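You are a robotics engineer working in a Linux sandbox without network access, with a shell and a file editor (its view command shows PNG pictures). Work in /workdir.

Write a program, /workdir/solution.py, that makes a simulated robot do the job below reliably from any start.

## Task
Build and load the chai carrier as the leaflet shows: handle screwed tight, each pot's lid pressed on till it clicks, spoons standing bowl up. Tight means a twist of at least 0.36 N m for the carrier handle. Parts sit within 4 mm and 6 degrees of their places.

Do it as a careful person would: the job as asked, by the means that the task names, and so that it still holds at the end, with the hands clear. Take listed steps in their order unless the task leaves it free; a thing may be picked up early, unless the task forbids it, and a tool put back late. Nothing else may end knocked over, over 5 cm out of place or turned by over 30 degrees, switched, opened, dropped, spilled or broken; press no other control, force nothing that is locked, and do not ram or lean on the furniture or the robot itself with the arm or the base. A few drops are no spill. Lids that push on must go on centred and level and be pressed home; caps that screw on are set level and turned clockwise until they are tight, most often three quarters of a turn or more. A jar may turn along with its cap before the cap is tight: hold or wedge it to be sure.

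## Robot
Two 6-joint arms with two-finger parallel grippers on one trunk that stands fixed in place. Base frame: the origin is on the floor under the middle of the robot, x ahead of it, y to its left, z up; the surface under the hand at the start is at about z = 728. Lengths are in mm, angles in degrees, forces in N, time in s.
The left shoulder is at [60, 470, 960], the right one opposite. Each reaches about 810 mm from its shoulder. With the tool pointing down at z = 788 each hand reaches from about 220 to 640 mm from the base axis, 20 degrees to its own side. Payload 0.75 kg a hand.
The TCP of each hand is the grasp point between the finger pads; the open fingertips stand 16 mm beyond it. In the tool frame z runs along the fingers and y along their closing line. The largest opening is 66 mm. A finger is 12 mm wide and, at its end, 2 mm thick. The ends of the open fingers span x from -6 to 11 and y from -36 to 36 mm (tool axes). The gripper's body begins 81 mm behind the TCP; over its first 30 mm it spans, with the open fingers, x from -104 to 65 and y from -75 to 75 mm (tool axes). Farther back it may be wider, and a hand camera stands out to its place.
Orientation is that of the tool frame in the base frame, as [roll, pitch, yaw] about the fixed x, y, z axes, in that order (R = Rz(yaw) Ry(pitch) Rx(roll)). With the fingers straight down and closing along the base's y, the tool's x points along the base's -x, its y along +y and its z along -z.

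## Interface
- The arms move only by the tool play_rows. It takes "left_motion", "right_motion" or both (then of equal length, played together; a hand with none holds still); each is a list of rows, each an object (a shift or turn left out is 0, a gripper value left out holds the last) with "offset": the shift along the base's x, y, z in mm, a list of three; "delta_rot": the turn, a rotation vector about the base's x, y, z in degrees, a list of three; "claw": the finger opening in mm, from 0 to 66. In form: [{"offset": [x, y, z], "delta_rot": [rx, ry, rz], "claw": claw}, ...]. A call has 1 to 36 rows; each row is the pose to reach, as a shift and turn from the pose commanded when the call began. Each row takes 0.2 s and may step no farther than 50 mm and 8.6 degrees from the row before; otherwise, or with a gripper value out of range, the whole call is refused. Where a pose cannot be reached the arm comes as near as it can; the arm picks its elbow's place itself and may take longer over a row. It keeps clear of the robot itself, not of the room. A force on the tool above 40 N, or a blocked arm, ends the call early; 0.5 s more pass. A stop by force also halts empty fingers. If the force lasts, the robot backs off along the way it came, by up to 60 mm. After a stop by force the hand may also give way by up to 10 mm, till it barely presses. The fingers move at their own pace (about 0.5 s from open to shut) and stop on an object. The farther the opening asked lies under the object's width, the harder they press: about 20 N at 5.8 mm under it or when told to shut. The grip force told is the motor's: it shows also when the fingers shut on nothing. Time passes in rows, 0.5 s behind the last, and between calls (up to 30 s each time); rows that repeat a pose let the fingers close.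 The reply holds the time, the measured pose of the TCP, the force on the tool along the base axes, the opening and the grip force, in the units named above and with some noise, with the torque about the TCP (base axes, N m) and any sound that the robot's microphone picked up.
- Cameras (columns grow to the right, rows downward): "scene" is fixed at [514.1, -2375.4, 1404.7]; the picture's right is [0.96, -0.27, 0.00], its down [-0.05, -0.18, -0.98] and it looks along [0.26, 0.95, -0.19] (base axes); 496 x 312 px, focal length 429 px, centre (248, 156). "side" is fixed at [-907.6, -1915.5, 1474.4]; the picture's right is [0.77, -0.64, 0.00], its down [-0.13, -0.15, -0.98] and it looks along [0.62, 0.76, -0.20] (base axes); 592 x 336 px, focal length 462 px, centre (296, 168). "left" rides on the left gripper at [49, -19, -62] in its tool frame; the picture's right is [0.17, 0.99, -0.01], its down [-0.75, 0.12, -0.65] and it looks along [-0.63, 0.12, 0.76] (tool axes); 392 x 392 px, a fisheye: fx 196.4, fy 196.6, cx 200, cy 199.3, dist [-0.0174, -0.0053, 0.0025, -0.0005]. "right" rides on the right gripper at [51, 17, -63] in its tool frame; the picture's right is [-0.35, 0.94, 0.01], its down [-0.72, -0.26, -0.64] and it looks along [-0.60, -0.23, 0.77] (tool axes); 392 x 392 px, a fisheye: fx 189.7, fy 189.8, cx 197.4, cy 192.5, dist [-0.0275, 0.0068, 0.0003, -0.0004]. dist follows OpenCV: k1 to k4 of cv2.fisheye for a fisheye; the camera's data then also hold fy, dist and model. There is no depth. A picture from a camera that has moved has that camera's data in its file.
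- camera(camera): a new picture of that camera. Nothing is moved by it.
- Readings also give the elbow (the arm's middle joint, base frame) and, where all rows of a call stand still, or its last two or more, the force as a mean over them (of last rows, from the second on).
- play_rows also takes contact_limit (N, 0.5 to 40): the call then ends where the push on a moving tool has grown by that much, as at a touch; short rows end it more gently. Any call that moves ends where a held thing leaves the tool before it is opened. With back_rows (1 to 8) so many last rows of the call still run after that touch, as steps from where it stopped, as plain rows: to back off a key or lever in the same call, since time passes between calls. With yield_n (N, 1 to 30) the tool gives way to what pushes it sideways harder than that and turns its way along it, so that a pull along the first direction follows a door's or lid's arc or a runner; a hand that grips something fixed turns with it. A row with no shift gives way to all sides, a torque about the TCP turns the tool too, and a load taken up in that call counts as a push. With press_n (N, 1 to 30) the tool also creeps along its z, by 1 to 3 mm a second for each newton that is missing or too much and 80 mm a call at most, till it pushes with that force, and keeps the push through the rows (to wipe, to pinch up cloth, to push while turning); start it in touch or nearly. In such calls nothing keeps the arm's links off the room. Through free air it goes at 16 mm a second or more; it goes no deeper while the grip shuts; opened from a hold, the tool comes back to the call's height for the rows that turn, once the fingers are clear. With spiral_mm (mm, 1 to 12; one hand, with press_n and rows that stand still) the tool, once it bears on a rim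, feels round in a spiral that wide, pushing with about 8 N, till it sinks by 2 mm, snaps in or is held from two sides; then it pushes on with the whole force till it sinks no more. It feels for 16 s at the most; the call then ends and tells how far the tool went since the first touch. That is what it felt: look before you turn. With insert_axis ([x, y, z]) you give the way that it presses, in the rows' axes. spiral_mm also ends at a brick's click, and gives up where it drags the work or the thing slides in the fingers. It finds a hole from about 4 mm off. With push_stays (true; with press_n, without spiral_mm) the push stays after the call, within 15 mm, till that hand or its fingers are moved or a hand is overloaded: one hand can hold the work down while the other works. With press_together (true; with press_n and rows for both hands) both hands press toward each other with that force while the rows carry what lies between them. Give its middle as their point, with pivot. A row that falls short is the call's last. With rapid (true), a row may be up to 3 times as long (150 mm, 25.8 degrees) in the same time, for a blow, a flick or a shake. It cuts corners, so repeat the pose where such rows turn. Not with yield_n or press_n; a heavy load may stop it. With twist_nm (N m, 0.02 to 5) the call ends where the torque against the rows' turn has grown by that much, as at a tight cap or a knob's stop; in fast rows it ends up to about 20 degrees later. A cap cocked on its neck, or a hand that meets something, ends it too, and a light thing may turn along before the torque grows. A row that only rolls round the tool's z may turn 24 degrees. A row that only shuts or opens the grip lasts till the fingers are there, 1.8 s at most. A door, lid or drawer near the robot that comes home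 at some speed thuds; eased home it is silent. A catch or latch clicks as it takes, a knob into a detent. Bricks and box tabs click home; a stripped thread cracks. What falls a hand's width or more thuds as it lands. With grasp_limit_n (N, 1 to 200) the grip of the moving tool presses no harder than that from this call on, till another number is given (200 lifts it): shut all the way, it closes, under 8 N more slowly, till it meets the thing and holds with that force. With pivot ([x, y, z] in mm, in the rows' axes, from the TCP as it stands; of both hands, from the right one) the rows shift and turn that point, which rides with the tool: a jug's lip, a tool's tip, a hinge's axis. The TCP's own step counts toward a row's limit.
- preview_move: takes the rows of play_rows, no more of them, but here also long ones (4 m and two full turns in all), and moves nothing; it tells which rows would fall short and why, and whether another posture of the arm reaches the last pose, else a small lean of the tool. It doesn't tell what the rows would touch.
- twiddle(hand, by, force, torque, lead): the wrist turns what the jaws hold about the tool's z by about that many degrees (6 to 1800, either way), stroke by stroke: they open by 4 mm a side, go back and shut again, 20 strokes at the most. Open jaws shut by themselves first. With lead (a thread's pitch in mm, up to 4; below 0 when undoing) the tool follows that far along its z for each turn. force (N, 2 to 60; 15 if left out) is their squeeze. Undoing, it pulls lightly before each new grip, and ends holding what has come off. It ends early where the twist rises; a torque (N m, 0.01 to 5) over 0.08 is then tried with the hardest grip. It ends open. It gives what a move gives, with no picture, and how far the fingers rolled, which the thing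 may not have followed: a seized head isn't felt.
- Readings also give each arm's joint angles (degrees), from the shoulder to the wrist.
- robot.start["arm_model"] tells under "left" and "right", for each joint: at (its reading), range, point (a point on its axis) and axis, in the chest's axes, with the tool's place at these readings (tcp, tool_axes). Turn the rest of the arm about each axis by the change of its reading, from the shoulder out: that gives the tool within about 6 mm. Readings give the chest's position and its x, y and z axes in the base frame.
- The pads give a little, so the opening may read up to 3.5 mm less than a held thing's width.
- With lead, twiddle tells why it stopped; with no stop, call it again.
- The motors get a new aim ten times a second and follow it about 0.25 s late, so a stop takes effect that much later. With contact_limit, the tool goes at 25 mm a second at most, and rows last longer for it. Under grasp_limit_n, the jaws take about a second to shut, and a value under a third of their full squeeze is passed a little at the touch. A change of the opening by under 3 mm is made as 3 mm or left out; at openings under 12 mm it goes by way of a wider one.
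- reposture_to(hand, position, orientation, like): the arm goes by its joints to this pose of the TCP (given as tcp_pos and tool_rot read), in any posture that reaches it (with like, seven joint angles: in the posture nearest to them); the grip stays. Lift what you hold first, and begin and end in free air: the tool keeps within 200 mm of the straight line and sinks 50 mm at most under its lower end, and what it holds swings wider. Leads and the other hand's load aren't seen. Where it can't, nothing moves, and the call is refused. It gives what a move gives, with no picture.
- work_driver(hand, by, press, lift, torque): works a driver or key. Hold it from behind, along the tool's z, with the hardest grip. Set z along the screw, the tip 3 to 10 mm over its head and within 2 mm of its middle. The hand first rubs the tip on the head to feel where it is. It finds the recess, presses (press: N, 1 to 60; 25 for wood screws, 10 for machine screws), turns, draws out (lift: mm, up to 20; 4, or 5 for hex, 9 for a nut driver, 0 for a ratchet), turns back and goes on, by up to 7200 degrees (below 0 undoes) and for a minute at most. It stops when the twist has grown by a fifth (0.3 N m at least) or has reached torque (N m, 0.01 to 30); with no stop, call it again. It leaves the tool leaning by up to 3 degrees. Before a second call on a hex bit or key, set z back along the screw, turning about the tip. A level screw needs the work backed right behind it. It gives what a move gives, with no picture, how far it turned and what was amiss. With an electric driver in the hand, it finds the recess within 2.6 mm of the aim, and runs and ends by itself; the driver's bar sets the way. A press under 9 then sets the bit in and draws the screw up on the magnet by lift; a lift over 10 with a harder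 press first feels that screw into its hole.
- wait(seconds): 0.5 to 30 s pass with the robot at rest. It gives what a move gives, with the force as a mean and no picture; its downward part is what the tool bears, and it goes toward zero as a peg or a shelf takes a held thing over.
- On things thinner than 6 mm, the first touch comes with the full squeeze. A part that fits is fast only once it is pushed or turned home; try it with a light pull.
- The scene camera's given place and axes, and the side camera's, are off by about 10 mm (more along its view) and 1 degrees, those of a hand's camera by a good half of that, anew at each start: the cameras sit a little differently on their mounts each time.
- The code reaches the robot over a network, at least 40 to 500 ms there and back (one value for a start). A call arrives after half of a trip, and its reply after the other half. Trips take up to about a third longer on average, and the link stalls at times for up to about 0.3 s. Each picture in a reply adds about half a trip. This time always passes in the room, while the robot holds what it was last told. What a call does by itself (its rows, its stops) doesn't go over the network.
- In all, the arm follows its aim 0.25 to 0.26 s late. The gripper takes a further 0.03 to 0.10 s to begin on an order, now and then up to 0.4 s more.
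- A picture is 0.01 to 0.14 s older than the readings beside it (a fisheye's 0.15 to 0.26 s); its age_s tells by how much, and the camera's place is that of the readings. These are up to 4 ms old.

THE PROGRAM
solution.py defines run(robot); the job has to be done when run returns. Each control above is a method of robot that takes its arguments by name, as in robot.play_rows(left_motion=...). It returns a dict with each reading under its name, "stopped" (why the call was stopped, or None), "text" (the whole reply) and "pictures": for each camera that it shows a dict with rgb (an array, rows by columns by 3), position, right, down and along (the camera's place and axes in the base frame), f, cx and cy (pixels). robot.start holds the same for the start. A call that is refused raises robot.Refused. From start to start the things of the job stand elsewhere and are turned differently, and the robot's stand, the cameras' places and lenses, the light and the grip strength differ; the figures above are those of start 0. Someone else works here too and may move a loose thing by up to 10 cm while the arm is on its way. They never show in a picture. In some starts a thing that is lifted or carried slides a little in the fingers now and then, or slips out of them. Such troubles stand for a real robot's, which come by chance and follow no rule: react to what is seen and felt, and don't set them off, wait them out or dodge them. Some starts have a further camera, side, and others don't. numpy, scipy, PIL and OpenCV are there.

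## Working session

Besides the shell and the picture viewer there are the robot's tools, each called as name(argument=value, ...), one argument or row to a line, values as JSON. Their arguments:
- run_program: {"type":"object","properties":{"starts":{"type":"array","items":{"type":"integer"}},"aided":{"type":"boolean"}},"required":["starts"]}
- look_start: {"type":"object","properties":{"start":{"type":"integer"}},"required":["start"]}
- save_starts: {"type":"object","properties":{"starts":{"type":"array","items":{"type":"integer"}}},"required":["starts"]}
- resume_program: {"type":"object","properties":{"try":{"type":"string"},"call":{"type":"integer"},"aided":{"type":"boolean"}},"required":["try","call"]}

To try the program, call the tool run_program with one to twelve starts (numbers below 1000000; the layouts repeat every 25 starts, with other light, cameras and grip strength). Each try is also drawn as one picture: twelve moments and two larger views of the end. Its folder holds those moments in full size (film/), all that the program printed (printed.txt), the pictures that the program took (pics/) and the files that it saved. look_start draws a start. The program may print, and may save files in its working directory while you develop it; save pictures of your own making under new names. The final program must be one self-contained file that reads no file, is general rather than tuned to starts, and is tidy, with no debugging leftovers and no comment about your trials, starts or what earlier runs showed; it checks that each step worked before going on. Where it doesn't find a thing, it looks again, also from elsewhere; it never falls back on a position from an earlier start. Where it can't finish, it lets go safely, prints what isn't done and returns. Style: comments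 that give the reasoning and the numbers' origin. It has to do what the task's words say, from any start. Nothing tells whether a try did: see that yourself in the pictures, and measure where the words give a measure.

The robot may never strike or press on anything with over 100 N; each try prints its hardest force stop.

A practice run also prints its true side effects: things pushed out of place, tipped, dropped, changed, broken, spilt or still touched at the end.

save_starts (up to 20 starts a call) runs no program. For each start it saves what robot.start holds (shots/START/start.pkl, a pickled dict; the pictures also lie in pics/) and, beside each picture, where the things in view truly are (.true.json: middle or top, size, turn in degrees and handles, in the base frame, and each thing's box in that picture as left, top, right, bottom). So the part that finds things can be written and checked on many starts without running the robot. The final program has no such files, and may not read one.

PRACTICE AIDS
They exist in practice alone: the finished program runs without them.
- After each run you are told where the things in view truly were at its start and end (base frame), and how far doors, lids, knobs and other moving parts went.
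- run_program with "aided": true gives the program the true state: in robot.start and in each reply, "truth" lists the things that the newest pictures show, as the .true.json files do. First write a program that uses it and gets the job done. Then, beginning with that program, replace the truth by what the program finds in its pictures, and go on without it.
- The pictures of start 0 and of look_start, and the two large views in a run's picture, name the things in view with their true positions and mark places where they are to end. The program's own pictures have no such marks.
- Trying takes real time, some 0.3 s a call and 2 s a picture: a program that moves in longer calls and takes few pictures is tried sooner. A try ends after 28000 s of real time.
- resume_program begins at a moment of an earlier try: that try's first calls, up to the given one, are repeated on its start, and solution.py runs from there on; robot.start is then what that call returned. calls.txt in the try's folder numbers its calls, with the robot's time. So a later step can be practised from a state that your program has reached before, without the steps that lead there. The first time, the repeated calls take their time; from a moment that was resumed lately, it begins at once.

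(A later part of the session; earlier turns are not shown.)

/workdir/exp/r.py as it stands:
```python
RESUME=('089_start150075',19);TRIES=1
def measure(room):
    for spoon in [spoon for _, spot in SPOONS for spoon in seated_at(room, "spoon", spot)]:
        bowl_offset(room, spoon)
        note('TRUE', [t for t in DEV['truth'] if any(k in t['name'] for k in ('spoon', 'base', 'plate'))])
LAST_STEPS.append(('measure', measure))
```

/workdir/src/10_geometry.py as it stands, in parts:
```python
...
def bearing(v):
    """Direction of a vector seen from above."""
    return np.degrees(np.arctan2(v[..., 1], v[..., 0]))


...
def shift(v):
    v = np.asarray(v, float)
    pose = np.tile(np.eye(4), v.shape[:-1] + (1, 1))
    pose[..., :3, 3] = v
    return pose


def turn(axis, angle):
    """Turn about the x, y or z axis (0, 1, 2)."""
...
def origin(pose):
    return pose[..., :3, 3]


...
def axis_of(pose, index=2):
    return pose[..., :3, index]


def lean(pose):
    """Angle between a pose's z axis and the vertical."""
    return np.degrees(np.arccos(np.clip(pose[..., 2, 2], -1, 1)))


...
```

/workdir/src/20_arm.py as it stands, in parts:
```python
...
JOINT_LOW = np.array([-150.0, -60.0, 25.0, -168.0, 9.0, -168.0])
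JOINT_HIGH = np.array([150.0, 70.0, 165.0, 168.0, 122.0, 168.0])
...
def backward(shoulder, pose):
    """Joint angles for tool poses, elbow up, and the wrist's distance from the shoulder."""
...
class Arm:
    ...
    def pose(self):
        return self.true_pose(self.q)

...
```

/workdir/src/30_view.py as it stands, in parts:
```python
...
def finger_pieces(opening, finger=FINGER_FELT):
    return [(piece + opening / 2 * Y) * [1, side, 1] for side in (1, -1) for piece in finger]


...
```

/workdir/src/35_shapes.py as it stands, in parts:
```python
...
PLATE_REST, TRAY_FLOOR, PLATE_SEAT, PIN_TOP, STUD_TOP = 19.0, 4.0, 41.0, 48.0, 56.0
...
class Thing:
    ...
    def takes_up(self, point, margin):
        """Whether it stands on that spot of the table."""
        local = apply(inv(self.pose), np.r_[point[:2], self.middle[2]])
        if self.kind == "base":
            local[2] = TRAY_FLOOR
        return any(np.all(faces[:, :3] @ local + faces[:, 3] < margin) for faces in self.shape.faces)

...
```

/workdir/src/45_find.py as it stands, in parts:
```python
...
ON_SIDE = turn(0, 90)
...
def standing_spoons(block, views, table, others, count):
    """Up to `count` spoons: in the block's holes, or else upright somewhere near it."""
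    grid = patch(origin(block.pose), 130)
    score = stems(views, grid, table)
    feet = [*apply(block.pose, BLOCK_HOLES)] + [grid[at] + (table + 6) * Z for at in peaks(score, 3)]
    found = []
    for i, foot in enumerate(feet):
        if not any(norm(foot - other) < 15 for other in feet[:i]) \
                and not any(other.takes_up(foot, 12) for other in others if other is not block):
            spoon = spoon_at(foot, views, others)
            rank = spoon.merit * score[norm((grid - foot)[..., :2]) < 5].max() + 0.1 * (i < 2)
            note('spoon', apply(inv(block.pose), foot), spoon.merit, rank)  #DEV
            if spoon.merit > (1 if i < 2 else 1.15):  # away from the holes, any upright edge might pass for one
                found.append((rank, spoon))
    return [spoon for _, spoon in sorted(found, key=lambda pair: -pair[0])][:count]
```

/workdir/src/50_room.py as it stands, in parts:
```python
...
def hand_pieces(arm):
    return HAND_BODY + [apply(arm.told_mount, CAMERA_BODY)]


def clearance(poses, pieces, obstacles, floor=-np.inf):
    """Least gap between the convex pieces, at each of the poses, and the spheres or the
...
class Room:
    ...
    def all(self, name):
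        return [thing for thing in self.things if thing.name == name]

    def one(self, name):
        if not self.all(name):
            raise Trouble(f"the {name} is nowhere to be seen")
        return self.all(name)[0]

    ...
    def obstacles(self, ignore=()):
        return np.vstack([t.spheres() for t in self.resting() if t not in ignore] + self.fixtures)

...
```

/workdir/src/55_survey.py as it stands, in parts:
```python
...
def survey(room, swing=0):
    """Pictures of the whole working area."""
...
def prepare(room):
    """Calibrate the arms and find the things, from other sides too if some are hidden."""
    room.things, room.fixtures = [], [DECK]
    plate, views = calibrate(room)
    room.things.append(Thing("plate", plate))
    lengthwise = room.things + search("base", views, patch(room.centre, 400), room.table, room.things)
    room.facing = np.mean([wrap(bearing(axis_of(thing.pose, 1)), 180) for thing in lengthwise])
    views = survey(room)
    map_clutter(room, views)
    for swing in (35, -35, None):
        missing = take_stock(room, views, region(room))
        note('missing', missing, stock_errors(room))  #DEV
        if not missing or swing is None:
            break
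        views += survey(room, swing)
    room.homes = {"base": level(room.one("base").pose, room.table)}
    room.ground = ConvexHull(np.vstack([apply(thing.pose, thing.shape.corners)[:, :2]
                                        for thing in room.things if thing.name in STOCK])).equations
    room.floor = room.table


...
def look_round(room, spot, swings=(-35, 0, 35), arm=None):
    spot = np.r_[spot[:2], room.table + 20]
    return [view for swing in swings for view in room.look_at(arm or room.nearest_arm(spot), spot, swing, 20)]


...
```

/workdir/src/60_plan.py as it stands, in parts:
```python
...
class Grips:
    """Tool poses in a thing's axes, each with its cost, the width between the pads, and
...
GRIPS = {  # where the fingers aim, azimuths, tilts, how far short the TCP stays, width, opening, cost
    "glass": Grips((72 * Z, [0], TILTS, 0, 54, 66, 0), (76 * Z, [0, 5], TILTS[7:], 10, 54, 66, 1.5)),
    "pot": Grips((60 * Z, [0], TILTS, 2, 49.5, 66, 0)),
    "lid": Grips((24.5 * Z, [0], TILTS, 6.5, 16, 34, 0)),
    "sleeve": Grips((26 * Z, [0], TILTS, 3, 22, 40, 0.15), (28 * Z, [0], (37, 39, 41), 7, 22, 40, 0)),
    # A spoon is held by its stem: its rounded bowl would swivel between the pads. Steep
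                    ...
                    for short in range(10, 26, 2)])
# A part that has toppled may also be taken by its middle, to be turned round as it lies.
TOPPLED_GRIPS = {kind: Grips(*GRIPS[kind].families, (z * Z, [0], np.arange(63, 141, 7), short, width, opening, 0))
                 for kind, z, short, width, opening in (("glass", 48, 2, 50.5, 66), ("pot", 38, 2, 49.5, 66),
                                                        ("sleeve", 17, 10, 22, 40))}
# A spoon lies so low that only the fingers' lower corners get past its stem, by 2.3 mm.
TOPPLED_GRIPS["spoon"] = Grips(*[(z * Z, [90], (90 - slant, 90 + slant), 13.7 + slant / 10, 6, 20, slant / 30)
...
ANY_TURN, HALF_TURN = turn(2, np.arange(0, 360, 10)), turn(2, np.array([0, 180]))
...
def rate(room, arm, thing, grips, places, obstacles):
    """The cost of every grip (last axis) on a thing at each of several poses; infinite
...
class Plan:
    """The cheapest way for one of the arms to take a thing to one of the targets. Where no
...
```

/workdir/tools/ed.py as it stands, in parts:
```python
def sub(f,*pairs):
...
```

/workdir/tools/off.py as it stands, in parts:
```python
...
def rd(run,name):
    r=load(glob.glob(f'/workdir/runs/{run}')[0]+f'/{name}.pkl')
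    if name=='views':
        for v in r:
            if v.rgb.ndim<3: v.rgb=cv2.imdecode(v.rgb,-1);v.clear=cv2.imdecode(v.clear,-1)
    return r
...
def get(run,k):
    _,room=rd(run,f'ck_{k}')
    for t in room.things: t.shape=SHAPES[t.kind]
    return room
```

```bash
cd /workdir/tools && cat > k4.py <<'E'
from off import *
run='092_start340244'
room=get(run,11)
for t in room.things: print(t.name,t.middle,round(bearing(axis_of(t.pose,0))))
pot=room.one('white pot')
L=[(c,n,kw,r) for c,n,kw,r in rd(run,'log')]
for c,n,kw,r in L:
    if c in (679,): print([t for t in r['truth'] if 'pot' in t['name']])
pot.pose=shift([594,29,room.table])@turn(2,135)@shift(25*Z)@ON_SIDE@shift(-35*Z)
print(pot.middle,axis_of(pot.pose))
targets=room.one('base').pose@shift([128,40,TRAY_FLOOR])@ANY_TURN
g=TOPPLED_GRIPS['pot']
for res in (2.5,-1):
    room.reserve=res
    for arm in room.arms:
        r=rate(room,arm,pot,g,pot.pose@ANY_TURN,room.obstacles([pot]))
        print(res,arm.side,r.min(),np.isfinite(r).sum())
    t=time.time();p=Plan(room,pot,targets,relay=True);print(p.can_take,p.cost,time.time()-t)
E
python3 k4.py
```

```text
plate [361.9  118.94 757.88] 80
bowl [ 351.17 -387.22  743.92] 0
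bowl [ 499.17 -419.22  743.92] 0
leaflet [777.09  71.17 858.36] -105
leaflet [ 646.19 -578.77  858.36] -98
base [361.9  118.94 746.13] -100
glass [423.81 237.9  764.88] -60
glass [392.47  62.68 764.88] -40
glass [331.32 175.2  764.88] 150
glass [313.72  76.76 764.88] -20
glass [410.07 161.12 764.88] 100
glass [345.06 251.98 764.88] 180
block [ 273.66 -183.    736.16] -100
green lid [ 428.7  -120.43  730.91] 0
white lid [ 604.25 -258.73  730.37] 0
green pot [639.42 359.77 750.43] 0
white pot [ 607.43 -137.27  752.81] 0
handle [361.9  118.94 830.24] -3
spoon [ 272.   -191.16  783.98] -2
spoon [ 264.58 -234.65  784.33] 116
sleeve [361.9  118.94 739.38] 100
rest [ 436.65 -202.07  725.52] -10
[{'name': 'white sugar pot', 'centre': [594.0, 29.0, 744.0], 'size': [50.0, 50.0, 70.0], 'yaw': -43.0, 'tilt': 90, 'foot_top_z': [714.0, 774.0]}, {'name': 'green fennel pot', 'centre': [642.0, 363.0, 754.0], 'size': [50.0, 50.0, 70.0], 'yaw': 102.0, 'tilt': 0, 'foot_top_z': [719.0, 789.0]}, {'name': 'white pot lid', 'centre': [609.0, -257.0, 732.0], 'size': [56.0, 56.0, 27.0], 'yaw': -19.0, 'tilt': 0, 'foot_top_z': [719.0, 746.0]}, {'name': 'green pot lid', 'centre': [433.0, -119.0, 732.0], 'size': [56.0, 56.0, 27.0], 'yaw': 8.0, 'tilt': 0, 'foot_top_z': [719.0, 746.0]}]
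[594.11  29.11 742.92] [0.71 0.71 0.  ]
2.5 left inf 0
2.5 right inf 0
False inf 0.02780461311340332
-1 left inf 0
-1 right inf 0
False inf 0.026342391967773438
```

```bash
cd /workdir/tools && cat >> k4.py <<'E'
print(room.table,[origin(a.shoulder) for a in room.arms])
obst=room.obstacles([pot])
for name,g in dict(old=TOPPLED_GRIPS['pot'],
   low=Grips(*[(z*Z,[0],np.arange(63,165,7),2,49.5,66,0) for z in (38,20)]),
   ).items():
  for arm in room.arms:
    poses=(pot.pose@ANY_TURN)[:,None]@g.poses
    q,far=backward(arm.shoulder,poses)
    ok=(far<605)&np.all((q-arm.zeros>JOINT_LOW)&(q-arm.zeros<JOINT_HIGH),-1)
    P=poses[ok]
    fl=clearance(P,finger_pieces(66),obst[:0],room.table);hb=clearance(P,hand_pieces(arm),obst,room.table)
    s=(fl>-3)&(hb>-5)
    print(name,arm.side,ok.sum(),s.sum())
    for p,f,h,fa,qq in list(zip(P[s],fl[s],hb[s],far[ok][s],q[ok][s]))[:14]: print('   ',axis_of(p),round(f,1),round(h,1),round(fa),qq.round())
    room.reserve=2.5
    r=rate(room,arm,pot,g,pot.pose@ANY_TURN,obst);print(r.min(),np.isfinite(r).sum())
  t=time.time();p=Plan(room,pot,targets,relay=True,grips=g);print(p.can_take,p.cost,time.time()-t)
E
python3 k4.py | tail -n +30; grep -n "def finger_pieces" -A16 ../src/*.py | cut -c1-200; grep -n "^FINGER" -A3 ../src/*.py
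```

```text
False inf 0.02640676498413086
717.9184419251571 [array([ 62.56, 469.62, 959.89]), array([  57.24, -469.62,  960.11])]
old left 56 0
inf 0
old right 0 0
inf 0
False inf 0.028873443603515625
low left 112 0
inf 0
low right 32 8
    [ 0.7   0.39 -0.6 ] 0.3 9.2 572 [ 47.  69.  50. -56.  17.  41.]
    [ 0.72  0.46 -0.51] 1.2 -2.6 561 [  46.   68.   56. -102.   12.   86.]
    [ 0.62  0.46 -0.63] 5.7 12.5 571 [ 45.  68.  50. -29.  13.  21.]
    [ 0.54  0.54 -0.64] 11.7 12.6 571 [ 42.  68.  50.  10.  12. -12.]
    [ 0.46  0.62 -0.63] 5.7 13.1 573 [ 40.  69.  49.  41.  16. -35.]
    [ 0.53  0.66 -0.54] 6.7 2.6 562 [ 40.  68.  55.  92.  10. -86.]
    [ 0.39  0.7  -0.6 ] 0.3 13.9 576 [ 38.  70.  47.  58.  22. -45.]
    [ 0.46  0.72 -0.51] 1.2 4.1 564 [ 38.  69.  54.  93.  17. -79.]
inf 0
False inf 0.05175662040710449
../src/30_view.py:35:def finger_pieces(opening, finger=FINGER_FELT):
../src/30_view.py-36-    return [(piece + opening / 2 * Y) * [1, side, 1] for side in (1, -1) for piece in finger]
../src/30_view.py-37-
../src/30_view.py-38-
../src/30_view.py-39-def past_deck(eye, points):
../src/30_view.py-40-    """Whether lines of sight pass the robot's own deck, whose edge shows at x = 172, z = 840."""
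../src/30_view.py-41-    way, edge_at = points - eye, np.array([172, 0, 840]) - eye
../src/30_view.py-42-    return (edge_at[..., 0] < 0) | (way[..., 2] > edge_at[..., 2]) | (np.cross(way, edge_at)[..., 1] > 0)
../src/30_view.py-43-
../src/30_view.py-44-
../src/30_view.py-45-class View:
../src/30_view.py-46-    """A picture of a hand camera with the place that it was taken from."""
../src/30_view.py-47-
../src/30_view.py-48-    def __init__(self, arm, picture):
../src/30_view.py-49-        self.arm, self.rgb, self.opening = arm, np.asarray(picture["rgb"]), arm.width
../src/30_view.py-50-        self.focal = np.array([picture["f"], picture["fy"]])
../src/30_view.py-51-        self.centre = np.array([picture["cx"], picture["cy"]]) + CENTRE_SHIFT
../src/30_view.py:8:FINGER_SEEN = [np.vstack([box((8.1, -3.7), (0, 2.6), [16]), box((19, -5), (3.5, 26), [-38])]),
../src/30_view.py-9-               np.array([[x, y, z] for y in (3.5, 28) for x, z in
../src/30_view.py-10-                         ((-5, -38), (19, -38), (24, -44), (24, -52), (17, -75), (-18, -75), (-6, -54))])]
../src/30_view.py-11-# To the touch it is bulkier: its back runs straight from the tip to its slide on the rail.
../src/30_view.py:12:FINGER_FELT = [np.vstack(FINGER_SEEN + [box((-31, 25), (3.5, 40), [-76])])]
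../src/30_view.py-13-STEP, RIDGE = 0, 1  # an outline shows as a change of colour, or as a thin bright line
../src/30_view.py-14-
../src/30_view.py-15-
--
../src/40_calib.py:7:FINGER_EDGES = [((16.0, 53.0, -24.0), (8.5, 36.5, 14.0), 16),
../src/40_calib.py-8-                ((6.9, 33.0, 16.0), (-2.5, 33.0, 16.0), 8),
../src/40_calib.py-9-                ((-3.76, 33.17, 14.0), (-5.02, 37.07, -46.0), 24)]
../src/40_calib.py-10-
```

```bash
cd /workdir/tools && head -10 k4.py | grep -v "^for t in\|^L=\|^for c\|^    if c" > k5.py && cat >> k5.py <<'E'
targets=room.one('base').pose@shift([128,40,TRAY_FLOOR])@ANY_TURN
obst=room.obstacles([pot])
for name,g in dict(
   a=Grips(*TOPPLED_GRIPS['pot'].families,(20*Z,[0,5],np.arange(112,141,3.5),2,49.5,66,1)),
   b=Grips(*TOPPLED_GRIPS['pot'].families,(14*Z,[0],np.arange(105,141,7),2,49.5,66,1)),
   c=Grips(*TOPPLED_GRIPS['pot'].families,(16*Z,[0,5],np.arange(105,141,3.5),7,49.5,66,1)),
   d=Grips(*TOPPLED_GRIPS['pot'].families,(16*Z,[0],np.arange(105,141,3.5),7,49.5,66,1)),
   ).items():
  for res in (2.5,-1):
    room.reserve=res
    r=rate(room,room.arms[1],pot,g,pot.pose@ANY_TURN,obst);print(name,res,r.min(),np.isfinite(r).sum())
    t=time.time();p=Plan(room,pot,targets,relay=True,grips=g);print('   ',p.can_take,p.cost,time.time()-t, p.cost<99 and (origin(p.target),axis_of(p.target),lean(p.grip)))
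E
python3 k5.py
```

```text
[594.11  29.11 742.92] [0.71 0.71 0.  ]
a 2.5 1.300717887534634 3
    True 16.553895762269153 36.997923135757446 (array([491.19,  13.39, 742.92]), array([0.18, 0.98, 0.  ]), np.float64(43.50000000000001))
a -1 1.233607908271233 14
    True 16.329863825088978 40.36104965209961 (array([491.19,  13.39, 742.92]), array([0.18, 0.98, 0.  ]), np.float64(43.50000000000001))
b 2.5 0.9941610675625577 3
    True 15.689590174478571 31.385441780090332 (array([491.19,  13.39, 742.92]), array([0.18, 0.98, 0.  ]), np.float64(47.0))
b -1 0.9941610675625577 9
    True 15.689590174478571 34.15717959403992 (array([491.19,  13.39, 742.92]), array([0.18, 0.98, 0.  ]), np.float64(47.0))
c 2.5 0.88114576738112 22
    True 15.19599263583757 39.799124240875244 (array([ 414.17, -244.36,  742.92]), array([ 0.76, -0.64,  0.  ]), np.float64(47.0))
c -1 0.88114576738112 45
    True 13.949809612411334 43.266759157180786 (array([516.03, 334.02, 742.92]), array([0.18, 0.98, 0.  ]), np.float64(75.0))
d 2.5 0.88114576738112 11
    True 15.19599263583757 35.59378790855408 (array([ 414.17, -244.36,  742.92]), array([ 0.76, -0.64,  0.  ]), np.float64(47.0))
d -1 0.88114576738112 23
    True 13.949809612411334 37.9534866809845 (array([516.03, 334.02, 742.92]), array([0.18, 0.98, 0.  ]), np.float64(75.0))
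```

```bash
cd /workdir && sed -n 60,166p src/45_find.py; grep -n "class Thing" -A42 src/35_shapes.py; cat exp/full.py; sed -n 1,89p src/dev.py | cut -c1-220
```

```text
    """The likeliest poses of a thing that rests in a given way, each with its score."""
    pose, height, period = rest
    shape, field = SHAPES[kind], laid_flat(views, grid, table + height)
    pose = shift(-apply(pose, shape.middle) * [1, 1, 0]) @ pose
    outline = placed(pose, shape.outline(apply(inv(pose), [1, 1, 1e4])))
    outline = outline[np.abs(outline[:, 2] - height) < 8]
    if yaws is None:
        yaws = np.arange(0, period + 0.1, 220 / norm(outline[:, :2]).max())  # steps of 4 mm
    best, turned = np.full(grid.shape[:2], -1.0), np.zeros(grid.shape[:2])
    for yaw in yaws:
        score = match(field, placed(turn(2, yaw), outline))
        turned, best = np.where(score > best, yaw, turned), np.maximum(score, best)
    if kind == "sleeve":  # small and black: its darkness tells more than its rim
        best = best / 2 + ndimage.maximum_filter(laid_flat(views, grid, table + height / 2)[..., 2], 3)
    return [(best[at], shift(grid[at] + table * Z) @ turn(2, turned[at]) @ pose) for at in peaks(best, count)]


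def best_views(thing, views, count=4):
    """The nearest views that have most of a thing in them."""
    points = thing.spheres()[:, :3]
    worth = [view.sees(points).mean()**2 / norm(view.eye - thing.middle) for view in views]
    return [views[i] for i in np.argsort(worth)[::-1][:count] if worth[i] > 0]


def colour_fits(thing, views):
    """Whether the thing has the colour of its name. Against the camera's mean tone, green
    parts have 0.2 more green than red and blue; the sleeve is 0.25 darker, its bore 0.8."""
    def tone_of(local):
        points = apply(thing.pose, np.vstack(local))
        tones = [sample(v.tone, v.project(points))[v.sees(points)] - v.arm.grey for v in views]
        return np.median(np.vstack(tones + [np.zeros(3)]), 0)

    tone = tone_of([piece.mean(0) + 0.7 * (piece - piece.mean(0)) for piece in thing.shape.pieces])
    green = tone @ [-0.5, 1, -0.5] > 0.12
    if thing.kind == "sleeve":  # its top may shine
        return not green and (tone.mean() < -0.15 or tone_of([34 * Z, 33 * Z, 32 * Z]).mean() < -0.6)
    return {"green": green, "white": not green and tone.mean() > -0.2}.get(thing.name.split()[0], True)


# The share of its outline that a thing shows at the least; wrong spots mostly show half that.
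LEAST_SHARE = {"glass": 0.4, "pot": 0.36, "sleeve": 0.5, "handle": 0.45, "rest": 0.4}


def refit(thing, views, screens=(), slack=None, about=None, reaches=(6, 4, 3, 2)):
    """Move a copy of a thing onto the edges nearby. Its merit is over 1 if it is there."""
    found = copy.copy(thing)
    found.merit = found.in_view = 0
    views = best_views(thing, views)
    if views:
        flat = thing.toppled if thing.kind == "spoon" else lean(thing.pose) < 1 and thing.kind != "handle"
        usual = STANDING if flat else LYING
        fit = Fit(thing.shape.outline, thing.pose, views, slack or usual, reaches,
                  [screen for screen in screens if screen is not thing],
                  shift(thing.middle if about is None else about))
        found.pose, found.in_view = fit.pose, fit.in_view
        if colour_fits(found, views):  # a glimpse of a small part proves little
            found.merit = fit.share * min(1, fit.in_view / 0.4) / LEAST_SHARE.get(thing.kind, 0.5)
    return found


def refit_widely(thing, views, screens):
    """The same from several starts, since a thin outline may catch on the wrong edge."""
    starts = list(shift(4 * heading(np.arange(0, 360, 72))) @ thing.pose)
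    screens = [screen for screen in screens if screen is not thing]
    return max((refit(Thing(thing.name, pose), views, screens) for pose in [thing.pose] + starts),
               key=lambda found: found.merit)


def lying_spoon(spoon, views, screens):
    """A stem fits any thin line, and either way round; so the bowl has to fit by itself too."""
    def bowl(eye):
        outline = spoon.shape.outline(eye)
        return outline[outline[:, 2] > 87]

    tries = [refit(Thing("spoon", spoon.pose @ shift(along * Z) @ turn(1, angle) @ shift(-60 * Z)), views, screens)
             for along in (50, 60, 70) for angle in (0, 180)]
    for found in [found for found in tries if found.merit]:
        fit = Fit(bowl, found.pose, best_views(found, views), np.ones(6), (2, 2), screens,
                  found.pose @ shift(BOWL_MIDDLE))
        found.merit = np.sqrt(found.merit * fit.share * min(1, fit.in_view / 0.6) / 0.55)
    return max(tries, key=lambda found: found.merit)


def search(name, views, grid, table, others, ways=1, count=1, yaws=None):
    """Up to `count` things of a name, in the first so many ways of resting, that are seen
    on the grid where none of the others stands."""
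    def ranked(pairs):
        """What shows in one view only counts less: it may be anything along that line of sight."""
        return sorted(
            pairs, key=lambda pair: -(pair[0] + 0.5) * pair[1].merit * (3 + len(best_views(pair[1], views, 2))))

    kind, tried, found = name.split()[-1], [], []
    for rest in RESTS[kind][:ways]:
        for score, pose in guesses(kind, rest, views, grid, table, count + 6 + grid.size // 40000, yaws):
            thing = Thing(name, pose)
            if not any(other.takes_up(thing.middle, 4) for other in others):
                tried.append((score, refit(thing, views, others)))
    closely = lying_spoon if kind == "spoon" else refit_widely
    tried = [(score, closely(thing, views, others)) for score, thing in ranked(tried)[:count + 4]]
    for _, thing in tried:
        if thing.toppled:  # a round thing then has two straight sides, as much else has
            thing.merit *= min(1, thing.in_view / 0.8) / (1.4 if kind in ROUND else 1)
    tried = ranked(tried)
    record('search', name, [((s + .5) * t.merit, t) for s, t in tried])  #DEV
    for _, thing in tried:
        if thing.merit > 1 and not any(other.takes_up(thing.middle, 15) for other in found):
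            found.append(thing)
150:class Thing:
151-    """A part with its pose on the table; while an arm holds it, that arm knows the pose."""
152-
153-    def __init__(self, name, pose):
154-        self.name, self.kind = name, name.split()[-1]
155-        self.shape, self.pose = SHAPES[self.kind], pose
156-        self.seat = None  # once it is fitted: its pose in the axes of the base
157-
158-    @property
159-    def middle(self):
160-        return apply(self.pose, self.shape.middle)
161-
162-    @property
163-    def stands_in_hole(self):
164-        return self.kind == "spoon" and lean(self.pose) < 20
165-
166-    @property
167-    def toppled(self):
168-        return self.kind in ("glass", "pot", "sleeve", "spoon") and lean(self.pose) > 45
169-
170-    def spheres(self):
171-        return spheres(apply(self.pose, self.shape.spheres[:, :3]), self.shape.spheres[:, 3])
172-
173-    def takes_up(self, point, margin):
174-        """Whether it stands on that spot of the table."""
175-        local = apply(inv(self.pose), np.r_[point[:2], self.middle[2]])
176-        if self.kind == "base":
177-            local[2] = TRAY_FLOOR
178-        return any(np.all(faces[:, :3] @ local + faces[:, 3] < margin) for faces in self.shape.faces)
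179-
180-    def hides(self, points, eye):
181-        """Which points it hides from the eye."""
182-        rays = unit(points - eye)
183-        if norm(np.cross(rays, self.middle - eye)).min() > self.shape.size:
184-            return np.zeros(len(points), bool)
185-        return self.shape.hides(apply(inv(self.pose), points), apply(inv(self.pose), eye), 1.0)
186-
187-
# ---------------- development only ----------------
import pickle, time, traceback, sys, io
np.set_printoptions(precision=1, suppress=True, linewidth=220)
DEV = {'views': [], 'calls': 0, 'log': [], 'truth': {}, 'clock': 0, 'rec': []}
def _fmt(a): return round(float(a), 2) if isinstance(a, (float, np.floating)) else a
def note(*a): print(f"[{DEV['calls']}/{len(DEV['views'])}]", *map(_fmt, a))
def record(tag, *a): DEV['rec'].append((tag, DEV['calls'], len(DEV['views']), a))
class Spy:
    def __init__(s, robot): s._r = robot; s.start = robot.start; s.Refused = robot.Refused
    def __getattr__(s, name):
        f = getattr(s._r, name)
        def call(**kw):
            r = f(**kw); DEV['calls'] += 1
            DEV.update({k: v for k, v in r.items() if k.endswith(('_tcp_pos', '_grip_force'))})
            if 'truth' in r:
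                for t in r['truth']:
                    old = [o for o in DEV['truth'] if o['name'] == t['name'] and all(norm(np.subtract(o['centre'], n['centre'])) > 9 for n in r['truth'] if n['name'] == t['name'])]
                    d = [round(norm(np.subtract(DEV[a + '_tcp_pos'], t['centre']))) for a in ('left', 'right')]
                    held = any(DEV[a + '_grip_force'] > 5 and k < (130 + 120 * ('slide_carrier' in [f.name for f in traceback.extract_stack()])) for a, k in zip(('left', 'right'), d))
                    if old and not held and not ('spoon' in t['name'] and t['tilt'] < 8 and min(d) < 50) and 'slide_carrier' not in [f.name for f in traceback.extract_stack()] and not DEV.get('quiet') and all(norm(np.sub
                        note('!!MOVED', t['name'], old[0]['centre'], t['centre'], t['tilt'], 'hands', d)
                DEV['truth'] = r['truth']
            DEV['clock'] = r.get('clock', DEV['clock'])
            DEV['log'].append((DEV['calls'], name, kw, {k: v for k, v in r.items() if k not in ('pictures',)}))
            extra = {k: v for k, v in r.items() if not k.startswith(('left_', 'right_', 'chest', 'head', 'left joints', 'right joints')) and k not in ('text', 'truth', 'pictures', 'clock', 'taken', 'stops so far') and v}
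            if extra: note('   robot says', extra)
            return r
        return call
_look = Arm.look
def _devlook(self):
    v = _look(self); v.index = len(DEV['views']); v.truth = DEV['truth']; v.call = DEV['calls']; c = copy.copy(v); c.rgb = cv2.imencode('.png', v.rgb)[1]; c.clear = cv2.imencode('.png', v.clear)[1]; DEV['views'].append(c
Arm.look = _devlook
_follow = Arm.follow
def _devfollow(self, path, **o):
    q0 = self.q.copy(); r = _follow(self, path, **o)
    record('follow', self.side, q0, np.array(path), self.q.copy(), self.aim(), self.sense.copy(), self.command_known, r, getattr(self.held, 'name', None)); return r
Arm.follow = _devfollow
def feel(a): return np.r_[a.reply[a.side + '_wrist_force']], 100 * np.r_[a.reply[a.side + '_torque']], a.width, a.reply[a.side + '_grip_force']
View.__getstate__ = lambda s: {k: v for k, v in s.__dict__.items() if k != 'tone'}
class _P(pickle.Pickler):
    def persistent_id(s, o):
        if isinstance(o, Spy): return 'ROBOT'
        if isinstance(o, type) and globals().get(o.__name__) is o and o.__module__ == Arm.__module__: return o.__name__
def dump(name, obj):
    with open(name, 'wb') as f: _P(f).dump(obj)
def load(name, robot=None):
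    class U(pickle.Unpickler):
        def persistent_load(s, pid): return robot if pid == 'ROBOT' else globals()[pid]
    return U(open(name, 'rb')).load()
RESUME = None
DEV['step'] = 0
def checkpoint(room):
    dump(f'ck_{DEV["step"]}.pkl', (DEV['calls'], room)); note('CHECKPOINT', DEV['step'], 'clock', DEV['clock'], 'MB', __import__('resource').getrusage(0).ru_maxrss // 1000); DEV['step'] += 1
    if DEV['step'] > DEV.get('last', 99): raise SystemExit
def resume(robot, room, steps):
    if not RESUME: return room, steps
    DEV['calls'], room = load(f'/workdir/runs/{RESUME[0]}/ck_{RESUME[1]}.pkl', robot); DEV['step'] = RESUME[1] + 1
    if isinstance(room, tuple): room = room[0]; room.homes = {'rest': room.rest_home, 'base': room.base_home}; room.wanted = dict(STOCK, rest=1); room.in_work = None
    for t in room.things: t.shape = SHAPES[t.kind]
    if len(room.arms) > 1: room.arms[1].partner, room.arms[0].partner = room.arms
    room.facing = getattr(room, 'facing', 0.)
    LAST_STEPS[:] = LAST_STEPS[max(0, DEV['step'] - len(steps)):]
    return room, steps[DEV['step']:]
def rel(name, spot=None):
    "true pose relative to the base"
    b = true('base')
    if not b: return None
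    b = b[0]; B = shift([*b['centre'][:2], b['foot_top_z'][0]]) @ turn(2, wrap(b['yaw'] + 90, 180) - 90)
    r = [(apply(inv(B), t['centre'])[:2], t['foot_top_z'][0] - b['foot_top_z'][0], t['tilt']) for t in true(name) if t['name'].endswith(name)]
    return [x for x in r if spot is None or norm(x[0] - np.array(spot)[:2]) < 30]
def stock_errors(room):
    out = []
    for t in room.things:
        T = [x for x in DEV['truth'] if x['name'].endswith(t.kind) and (t.name == t.kind or t.name.split()[0] in x['name'])]
        e = min([norm((t.middle - x['centre'])[:2]) for x in T], default=0)
        if e > 10: out.append((t.name, t.middle, round(e)))
    return out
def true(name): return [t for t in DEV['truth'] if name in t['name']]
def tsay(name): return [(t['centre'], t['yaw'], t['tilt']) for t in true(name)]
_run = run
def run(robot):
    t0 = time.time(); DEV['truth'] = robot.start.get('truth', {})
    if RESUME: Room.__init__ = lambda *a: None
    try: _run(Spy(robot))
    except SystemExit: pass
    except Exception: print(traceback.format_exc())
    finally:
        dump('views.pkl', DEV['views']); dump('log.pkl', DEV['log']); dump('rec.pkl', DEV['rec'])
        import resource; print('real', round(time.time() - t0), 'MB', resource.getrusage(0).ru_maxrss // 1000, 'cpu', round(time.process_time())); print(' ' * 3000)
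```

```bash
cd /workdir/tools && cat > e.py <<'E'
from ed import *
sub('55_survey.py',
'''        views += survey(room, swing)
    room.homes''','''        if missing == ["spoon"]:  # one that stands beside its hole needs pictures aimed right at it
            views += look_round(room, origin(room.one("block").pose), (swing / 3, -swing, 2 * swing))
        else:
            views += survey(room, swing)
    room.homes''')
sub('45_find.py',
'''            if spoon.merit > (1 if i < 2 else 1.15):  # away from the holes, any upright edge might pass for one
''','''            # Away from the holes, and more so off the block's board, any upright edge might pass for one.
            if spoon.merit > (1 if i < 2 else 1.15 if block.takes_up(foot, 10) else 1.4):
''')
sub('60_plan.py',
('# A part that has toppled may also','# A spoon lies so low'),
'''# A part that has toppled may also be taken by its middle, to be turned round as it lies; or by
# its foot, if it has rolled far off.
SLANTS = np.arange(63, 141, 7)
TOPPLED_GRIPS = {kind: Grips(*GRIPS[kind].families, *more) for kind, *more in (
    ("glass", (48 * Z, [0], SLANTS, 2, 50.5, 66, 0), (22 * Z, [0], SLANTS[6:], 2, 47, 66, 2)),
    ("pot", (38 * Z, [0], SLANTS, 2, 49.5, 66, 0), (15 * Z, [0], SLANTS[6:], 2, 49.5, 66, 2)),
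    ("sleeve", (17 * Z, [0], SLANTS, 10, 22, 40, 0)))}
''')
E
python3 e.py; cd ..; grep -n '"glass": Shape' -A2 src/35_shapes.py; echo "DEV['last']=0" > exp/r.py; ./build.sh exp/r.py
```

```text
131:    "glass": Shape(lathe((0, 85, 21, 28.5)), spacing=9, see_through=True,
132-                   lines=[ring(85 * Z, 27.7, 44, RIDGE), ring(7 * Z, 20, 16, RIDGE), ring(1 * Z, 20, 20, RIDGE)]),
133-    "pot": Shape(lathe((1, 69.3, 24.3)), lines=[ring(69.3 * Z, 22.3, 30)]),
```

run_program(
  starts=[380034,6509,1009,460009,460034,460059],
  aided=true,
)

```text
start 380034: the program ran to its end; ended at 226 s after 101 calls; force stops 0; side effects: none; picture: runs/093_start380034/film.png
truly, at the start (base frame, mm): carrier base middle [550.0, -30.0, 745.0], turned -94.0 degrees; spacer sleeve middle [406.0, -405.0, 734.0], turned -26.0 degrees; ring plate middle [360.0, 3.0, 734.0], turned 98.0 degrees; cutting glass middle [688.0, -280.0, 760.0], turned -16.0 degrees; cutting glass middle [341.0, 313.0, 760.0], turned 90.0 degrees; cutting glass middle [420.0, 250.0, 760.0], turned -4.0 degrees; cutting glass middle [435.0, 325.0, 760.0], turned 7.0 degrees; cutting glass middle [535.0, -276.0, 760.0], turned -39.0 degrees; cutting glass middle [518.0, 289.0, 760.0], turned 143.0 degrees; white sugar pot middle [322.0, 228.0, 752.0], turned -159.0 degrees; green fennel pot middle [550.0, 219.0, 752.0], turned -176.0 degrees; stirring spoon middle [299.0, -287.0, 783.0], turned -179.0 degrees; stirring spoon middle [324.0, -320.0, 783.0], turned 131.0 degrees; carrier handle middle [315.0, -440.0, 729.0], turned -116.0 degrees; white pot lid middle [444.0, -359.0, 730.0], turned 38.0 degrees; green pot lid middle [406.0, -216.0, 730.0], turned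 100.0 degrees
truly, at the end (base frame, mm): carrier base middle [550.0, -30.0, 745.0], turned -94.0 degrees; spacer sleeve middle [406.0, -405.0, 734.0], turned -26.0 degrees; ring plate middle [360.0, 3.0, 734.0], turned 98.0 degrees; cutting glass middle [688.0, -280.0, 760.0], turned -16.0 degrees; cutting glass middle [341.0, 313.0, 760.0], turned 90.0 degrees; cutting glass middle [420.0, 250.0, 760.0], turned -4.0 degrees; cutting glass middle [435.0, 325.0, 760.0], turned 7.0 degrees; cutting glass middle [535.0, -276.0, 760.0], turned -39.0 degrees; cutting glass middle [518.0, 289.0, 760.0], turned 143.0 degrees; white sugar pot middle [322.0, 228.0, 752.0], turned -159.0 degrees; green fennel pot middle [550.0, 219.0, 752.0], turned -176.0 degrees; stirring spoon middle [299.0, -287.0, 783.0], turned -179.0 degrees; stirring spoon middle [324.0, -320.0, 783.0], turned 131.0 degrees; carrier handle middle [315.0, -440.0, 729.0], turned -116.0 degrees; white pot lid middle [444.0, -359.0, 730.0], turned 38.0 degrees; green pot lid middle [406.0, -216.0, 730.0], turned 100.0 degrees

start 6509: the program ran to its end; ended at 218 s after 93 calls; force stops 0; side effects: none; picture: runs/093_start6509/film.png
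truly, at the start (base frame, mm): carrier base middle [555.0, -230.0, 761.0], turned -94.0 degrees; spacer sleeve middle [411.0, -605.0, 750.0], turned -26.0 degrees; ring plate middle [365.0, -197.0, 750.0], turned 98.0 degrees; cutting glass middle [693.0, -480.0, 775.0], turned -16.0 degrees; cutting glass middle [346.0, 113.0, 775.0], turned 90.0 degrees; cutting glass middle [425.0, 50.0, 775.0], turned -4.0 degrees; cutting glass middle [440.0, 125.0, 775.0], turned 7.0 degrees; cutting glass middle [540.0, -476.0, 775.0], turned -39.0 degrees; cutting glass middle [523.0, 89.0, 775.0], turned 143.0 degrees; white sugar pot middle [327.0, 28.0, 768.0], turned -159.0 degrees; green fennel pot middle [555.0, 19.0, 768.0], turned -176.0 degrees; stirring spoon middle [304.0, -487.0, 799.0], turned -179.0 degrees; stirring spoon middle [328.0, -520.0, 799.0], turned 131.0 degrees; carrier handle middle [319.0, -640.0, 745.0], turned -116.0 degrees; white pot lid middle [449.0, -559.0, 746.0], turned 38.0 degrees; green pot lid middle [411.0, -416.0, 746.0], turned 100.0 degrees
truly, at the end (base frame, mm): carrier base middle [555.0, -230.0, 761.0], turned -94.0 degrees; spacer sleeve middle [411.0, -605.0, 750.0], turned -26.0 degrees; ring plate middle [365.0, -197.0, 750.0], turned 98.0 degrees; cutting glass middle [693.0, -480.0, 775.0], turned -16.0 degrees; cutting glass middle [346.0, 113.0, 775.0], turned 90.0 degrees; cutting glass middle [425.0, 50.0, 775.0], turned -4.0 degrees; cutting glass middle [440.0, 125.0, 775.0], turned 7.0 degrees; cutting glass middle [540.0, -476.0, 775.0], turned -39.0 degrees; cutting glass middle [523.0, 89.0, 775.0], turned 143.0 degrees; white sugar pot middle [327.0, 28.0, 768.0], turned -159.0 degrees; green fennel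 pot middle [555.0, 19.0, 768.0], turned -176.0 degrees; stirring spoon middle [304.0, -487.0, 799.0], turned -179.0 degrees; stirring spoon middle [328.0, -520.0, 799.0], turned 131.0 degrees; carrier handle middle [319.0, -640.0, 745.0], turned -116.0 degrees; white pot lid middle [449.0, -559.0, 746.0], turned 38.0 degrees; green pot lid middle [411.0, -416.0, 746.0], turned 100.0 degrees

start 1009: the program ran to its end; ended at 172 s after 84 calls; force stops 0; side effects: none; picture: runs/093_start1009/film.png
truly, at the start (base frame, mm): carrier base middle [550.0, -30.0, 744.0], turned -94.0 degrees; spacer sleeve middle [406.0, -405.0, 733.0], turned -26.0 degrees; ring plate middle [360.0, 3.0, 733.0], turned 98.0 degrees; cutting glass middle [688.0, -280.0, 759.0], turned -16.0 degrees; cutting glass middle [341.0, 313.0, 759.0], turned 90.0 degrees; cutting glass middle [420.0, 250.0, 759.0], turned -4.0 degrees; cutting glass middle [435.0, 325.0, 759.0], turned 7.0 degrees; cutting glass middle [535.0, -276.0, 759.0], turned -39.0 degrees; cutting glass middle [518.0, 289.0, 759.0], turned 143.0 degrees; white sugar pot middle [322.0, 228.0, 751.0], turned -159.0 degrees; green fennel pot middle [550.0, 219.0, 751.0], turned -176.0 degrees; stirring spoon middle [299.0, -287.0, 782.0], turned -179.0 degrees; stirring spoon middle [324.0, -320.0, 782.0], turned 131.0 degrees; carrier handle middle [315.0, -440.0, 728.0], turned -116.0 degrees; white pot lid middle [444.0, -359.0, 729.0], turned 38.0 degrees; green pot lid middle [406.0, -216.0, 729.0], turned 100.0 degrees
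truly, at the end (base frame, mm): carrier base middle [550.0, -30.0, 744.0], turned -94.0 degrees; spacer sleeve middle [406.0, -405.0, 733.0], turned -26.0 degrees; ring plate middle [360.0, 3.0, 733.0], turned 98.0 degrees; cutting glass middle [688.0, -280.0, 759.0], turned -16.0 degrees; cutting glass middle [341.0, 313.0, 759.0], turned 90.0 degrees; cutting glass middle [420.0, 250.0, 759.0], turned -4.0 degrees; cutting glass middle [435.0, 325.0, 759.0], turned 7.0 degrees; cutting glass middle [535.0, -276.0, 759.0], turned -39.0 degrees; cutting glass middle [518.0, 289.0, 759.0], turned 143.0 degrees; white sugar pot middle [322.0, 228.0, 751.0], turned -159.0 degrees; green fennel pot middle [550.0, 219.0, 751.0], turned -176.0 degrees; stirring spoon middle [299.0, -287.0, 782.0], turned -179.0 degrees; stirring spoon middle [324.0, -320.0, 782.0], turned 131.0 degrees; carrier handle middle [315.0, -440.0, 728.0], turned -116.0 degrees; white pot lid middle [444.0, -359.0, 729.0], turned 38.0 degrees; green pot lid middle [406.0, -216.0, 729.0], turned 100.0 degrees

start 460009: the program ran to its end; ended at 204 s after 92 calls; force stops 0; side effects: none; picture: runs/093_start460009/film.png
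truly, at the start (base frame, mm): carrier base middle [550.0, -30.0, 753.0], turned -94.0 degrees; spacer sleeve middle [406.0, -405.0, 742.0], turned -26.0 degrees; ring plate middle [360.0, 3.0, 742.0], turned 98.0 degrees; cutting glass middle [688.0, -280.0, 767.0], turned -16.0 degrees; cutting glass middle [341.0, 313.0, 767.0], turned 90.0 degrees; cutting glass middle [420.0, 250.0, 767.0], turned -4.0 degrees; cutting glass middle [435.0, 325.0, 767.0], turned 7.0 degrees; cutting glass middle [535.0, -276.0, 767.0], turned -39.0 degrees; cutting glass middle [518.0, 289.0, 767.0], turned 143.0 degrees; white sugar pot middle [322.0, 228.0, 760.0], turned -159.0 degrees; green fennel pot middle [550.0, 219.0, 760.0], turned -176.0 degrees; stirring spoon middle [299.0, -287.0, 791.0], turned -179.0 degrees; stirring spoon middle [324.0, -320.0, 791.0], turned 131.0 degrees; carrier handle middle [315.0, -440.0, 736.0], turned -116.0 degrees; white pot lid middle [444.0, -359.0, 738.0], turned 38.0 degrees; green pot lid middle [406.0, -216.0, 738.0], turned 100.0 degrees
truly, at the end (base frame, mm): carrier base middle [550.0, -30.0, 753.0], turned -94.0 degrees; spacer sleeve middle [406.0, -405.0, 742.0], turned -26.0 degrees; ring plate middle [360.0, 3.0, 742.0], turned 98.0 degrees; cutting glass middle [688.0, -280.0, 767.0], turned -16.0 degrees; cutting glass middle [341.0, 313.0, 767.0], turned 90.0 degrees; cutting glass middle [420.0, 250.0, 767.0], turned -4.0 degrees; cutting glass middle [435.0, 325.0, 767.0], turned 7.0 degrees; cutting glass middle [535.0, -276.0, 767.0], turned -39.0 degrees; cutting glass middle [518.0, 289.0, 767.0], turned 143.0 degrees; white sugar pot middle [322.0, 228.0, 760.0], turned -159.0 degrees; green fennel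 pot middle [550.0, 219.0, 760.0], turned -176.0 degrees; stirring spoon middle [299.0, -287.0, 791.0], turned -179.0 degrees; stirring spoon middle [324.0, -320.0, 791.0], turned 131.0 degrees; carrier handle middle [315.0, -440.0, 736.0], turned -116.0 degrees; white pot lid middle [444.0, -359.0, 738.0], turned 38.0 degrees; green pot lid middle [406.0, -216.0, 738.0], turned 100.0 degrees

start 460034: the program ran to its end; ended at 178 s after 84 calls; force stops 0; side effects: none; picture: runs/093_start460034/film.png
truly, at the start (base frame, mm): carrier base middle [550.0, -30.0, 745.0], turned -94.0 degrees; spacer sleeve middle [406.0, -405.0, 733.0], turned -26.0 degrees; ring plate middle [360.0, 3.0, 734.0], turned 98.0 degrees; cutting glass middle [688.0, -280.0, 759.0], turned -16.0 degrees; cutting glass middle [341.0, 313.0, 759.0], turned 90.0 degrees; cutting glass middle [420.0, 250.0, 759.0], turned -4.0 degrees; cutting glass middle [435.0, 325.0, 759.0], turned 7.0 degrees; cutting glass middle [535.0, -276.0, 759.0], turned -39.0 degrees; cutting glass middle [518.0, 289.0, 759.0], turned 143.0 degrees; white sugar pot middle [322.0, 228.0, 751.0], turned -159.0 degrees; green fennel pot middle [550.0, 219.0, 751.0], turned -176.0 degrees; stirring spoon middle [299.0, -287.0, 783.0], turned -179.0 degrees; stirring spoon middle [324.0, -320.0, 783.0], turned 131.0 degrees; carrier handle middle [315.0, -440.0, 728.0], turned -116.0 degrees; white pot lid middle [444.0, -359.0, 730.0], turned 38.0 degrees; green pot lid middle [406.0, -216.0, 730.0], turned 100.0 degrees
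truly, at the end (base frame, mm): carrier base middle [550.0, -30.0, 745.0], turned -94.0 degrees; spacer sleeve middle [406.0, -405.0, 733.0], turned -26.0 degrees; ring plate middle [360.0, 3.0, 734.0], turned 98.0 degrees; cutting glass middle [688.0, -280.0, 759.0], turned -16.0 degrees; cutting glass middle [341.0, 313.0, 759.0], turned 90.0 degrees; cutting glass middle [420.0, 250.0, 759.0], turned -4.0 degrees; cutting glass middle [435.0, 325.0, 759.0], turned 7.0 degrees; cutting glass middle [535.0, -276.0, 759.0], turned -39.0 degrees; cutting glass middle [518.0, 289.0, 759.0], turned 143.0 degrees; white sugar pot middle [322.0, 228.0, 751.0], turned -159.0 degrees; green fennel pot middle [550.0, 219.0, 751.0], turned -176.0 degrees; stirring spoon middle [299.0, -287.0, 783.0], turned -179.0 degrees; stirring spoon middle [324.0, -320.0, 783.0], turned 131.0 degrees; carrier handle middle [315.0, -440.0, 728.0], turned -116.0 degrees; white pot lid middle [444.0, -359.0, 730.0], turned 38.0 degrees; green pot lid middle [406.0, -216.0, 730.0], turned 100.0 degrees

start 460059: the program ran to its end; ended at 165 s after 84 calls; force stops 0; side effects: none; picture: runs/093_start460059/film.png
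truly, at the start (base frame, mm): carrier base middle [550.0, -30.0, 745.0], turned -94.0 degrees; spacer sleeve middle [406.0, -405.0, 734.0], turned -26.0 degrees; ring plate middle [360.0, 3.0, 734.0], turned 98.0 degrees; cutting glass middle [688.0, -280.0, 760.0], turned -16.0 degrees; cutting glass middle [341.0, 313.0, 760.0], turned 90.0 degrees; cutting glass middle [420.0, 250.0, 760.0], turned -4.0 degrees; cutting glass middle [435.0, 325.0, 760.0], turned 7.0 degrees; cutting glass middle [535.0, -276.0, 760.0], turned -39.0 degrees; cutting glass middle [518.0, 289.0, 760.0], turned 143.0 degrees; white sugar pot middle [322.0, 228.0, 752.0], turned -159.0 degrees; green fennel pot middle [550.0, 219.0, 752.0], turned -176.0 degrees; stirring spoon middle [299.0, -287.0, 783.0], turned -179.0 degrees; stirring spoon middle [324.0, -320.0, 783.0], turned 131.0 degrees; carrier handle middle [315.0, -440.0, 729.0], turned -116.0 degrees; white pot lid middle [444.0, -359.0, 730.0], turned 38.0 degrees; green pot lid middle [406.0, -216.0, 730.0], turned 100.0 degrees
truly, at the end (base frame, mm): carrier base middle [550.0, -30.0, 745.0], turned -94.0 degrees; spacer sleeve middle [406.0, -405.0, 734.0], turned -26.0 degrees; ring plate middle [360.0, 3.0, 734.0], turned 98.0 degrees; cutting glass middle [688.0, -280.0, 760.0], turned -16.0 degrees; cutting glass middle [341.0, 313.0, 760.0], turned 90.0 degrees; cutting glass middle [420.0, 250.0, 760.0], turned -4.0 degrees; cutting glass middle [435.0, 325.0, 760.0], turned 7.0 degrees; cutting glass middle [535.0, -276.0, 760.0], turned -39.0 degrees; cutting glass middle [518.0, 289.0, 760.0], turned 143.0 degrees; white sugar pot middle [322.0, 228.0, 752.0], turned -159.0 degrees; green fennel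 pot middle [550.0, 219.0, 752.0], turned -176.0 degrees; stirring spoon middle [299.0, -287.0, 783.0], turned -179.0 degrees; stirring spoon middle [324.0, -320.0, 783.0], turned 131.0 degrees; carrier handle middle [315.0, -440.0, 729.0], turned -116.0 degrees; white pot lid middle [444.0, -359.0, 730.0], turned 38.0 degrees; green pot lid middle [406.0, -216.0, 730.0], turned 100.0 degrees
```

```bash
cd /workdir; for d in runs/093_*; do echo $d; grep 'spoon \[\|missing\|Trouble\|On the way' $d/printed.txt | tr -s ' ' | cut -c1-160; done
```

```text
runs/093_start1009
[84/38] spoon [-22. 0. 6.] 1.46 1.25
[84/38] spoon [22. 0. 6.] 1.04 0.58
[84/38] missing [] [('spoon', array([ 298. , -328.3, 779.7]), 27)]
runs/093_start380034
[84/38] spoon [-22. 0. 6.] 0.94 0.65
[84/38] spoon [22. -0. 6.] 0.89 0.54
[84/38] spoon [-41.2 -75.6 6.3] 0.78 0.6
[84/38] missing ['spoon'] []
[92/41] spoon [-22. 0. 6.] 1.42 1.2
[92/41] spoon [22. -0. 6.] 0.77 0.39
[92/41] spoon [-82.3 -99.2 6.3] 0.67 0.58
[92/41] spoon [-111.3 -128.3 6.3] 0.66 0.53
[92/41] missing ['spoon'] []
[101/44] spoon [22. -0. 6.] 0.89 0.42
[101/44] spoon [11.1 24.4 6.3] 1.41 1.08
[101/44] spoon [-111.3 -128.3 6.3] 0.46 0.3
[101/44] missing [] []
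runs/093_start460009
[84/38] spoon [-22. -0. 6.] 1.37 0.96
[84/38] spoon [22. 0. 6.] 0.62 0.34
[84/38] spoon [ 39.1 -86.7 6.7] 0.78 0.53
[84/38] spoon [-70.9 -90.5 6.7] 0.66 0.44
[84/38] missing ['spoon'] []
[92/41] spoon [22. 0. 6.] 0.61 0.31
[92/41] spoon [ 9.2 24.3 6.7] 1.28 0.87
[92/41] spoon [-70.9 -90.5 6.7] 0.46 0.29
[92/41] missing [] []
runs/093_start460034
[84/38] spoon [-22. 0. 6.] 1.53 1.13
[84/38] spoon [22. 0. 6.] 1.03 0.67
[84/38] spoon [ 18.8 -21.3 6.7] 0.87 0.62
[84/38] missing [] [('spoon', array([ 297.4, -329.9, 780.4]), 28)]
runs/093_start460059
[84/38] spoon [-22. 0. 6.] 1.61 1.38
[84/38] spoon [22. 0. 6.] 0.87 0.58
[84/38] spoon [ 16.8 -21.4 6.7] 0.92 0.72
[84/38] spoon [-17.2 -22.6 6.7] 1.25 0.95
[84/38] missing [] [('spoon', array([ 274.8, -291.8, 782.2]), 25)]
runs/093_start6509
[85/38] spoon [-22. -0. 6.] 1.73 1.36
[85/38] spoon [22. 0. 6.] 0.91 0.54
[85/38] spoon [ 100.6 -124.4 6.8] 0.73 0.56
[85/38] missing ['spoon'] []
[93/41] spoon [22. 0. 6.] 0.67 0.38
[93/41] spoon [ 100.6 -124.4 6.8] 0.57 0.43
[93/41] spoon [ 9.1 24.3 6.8] 1.69 1.18
[93/41] missing [] []
```

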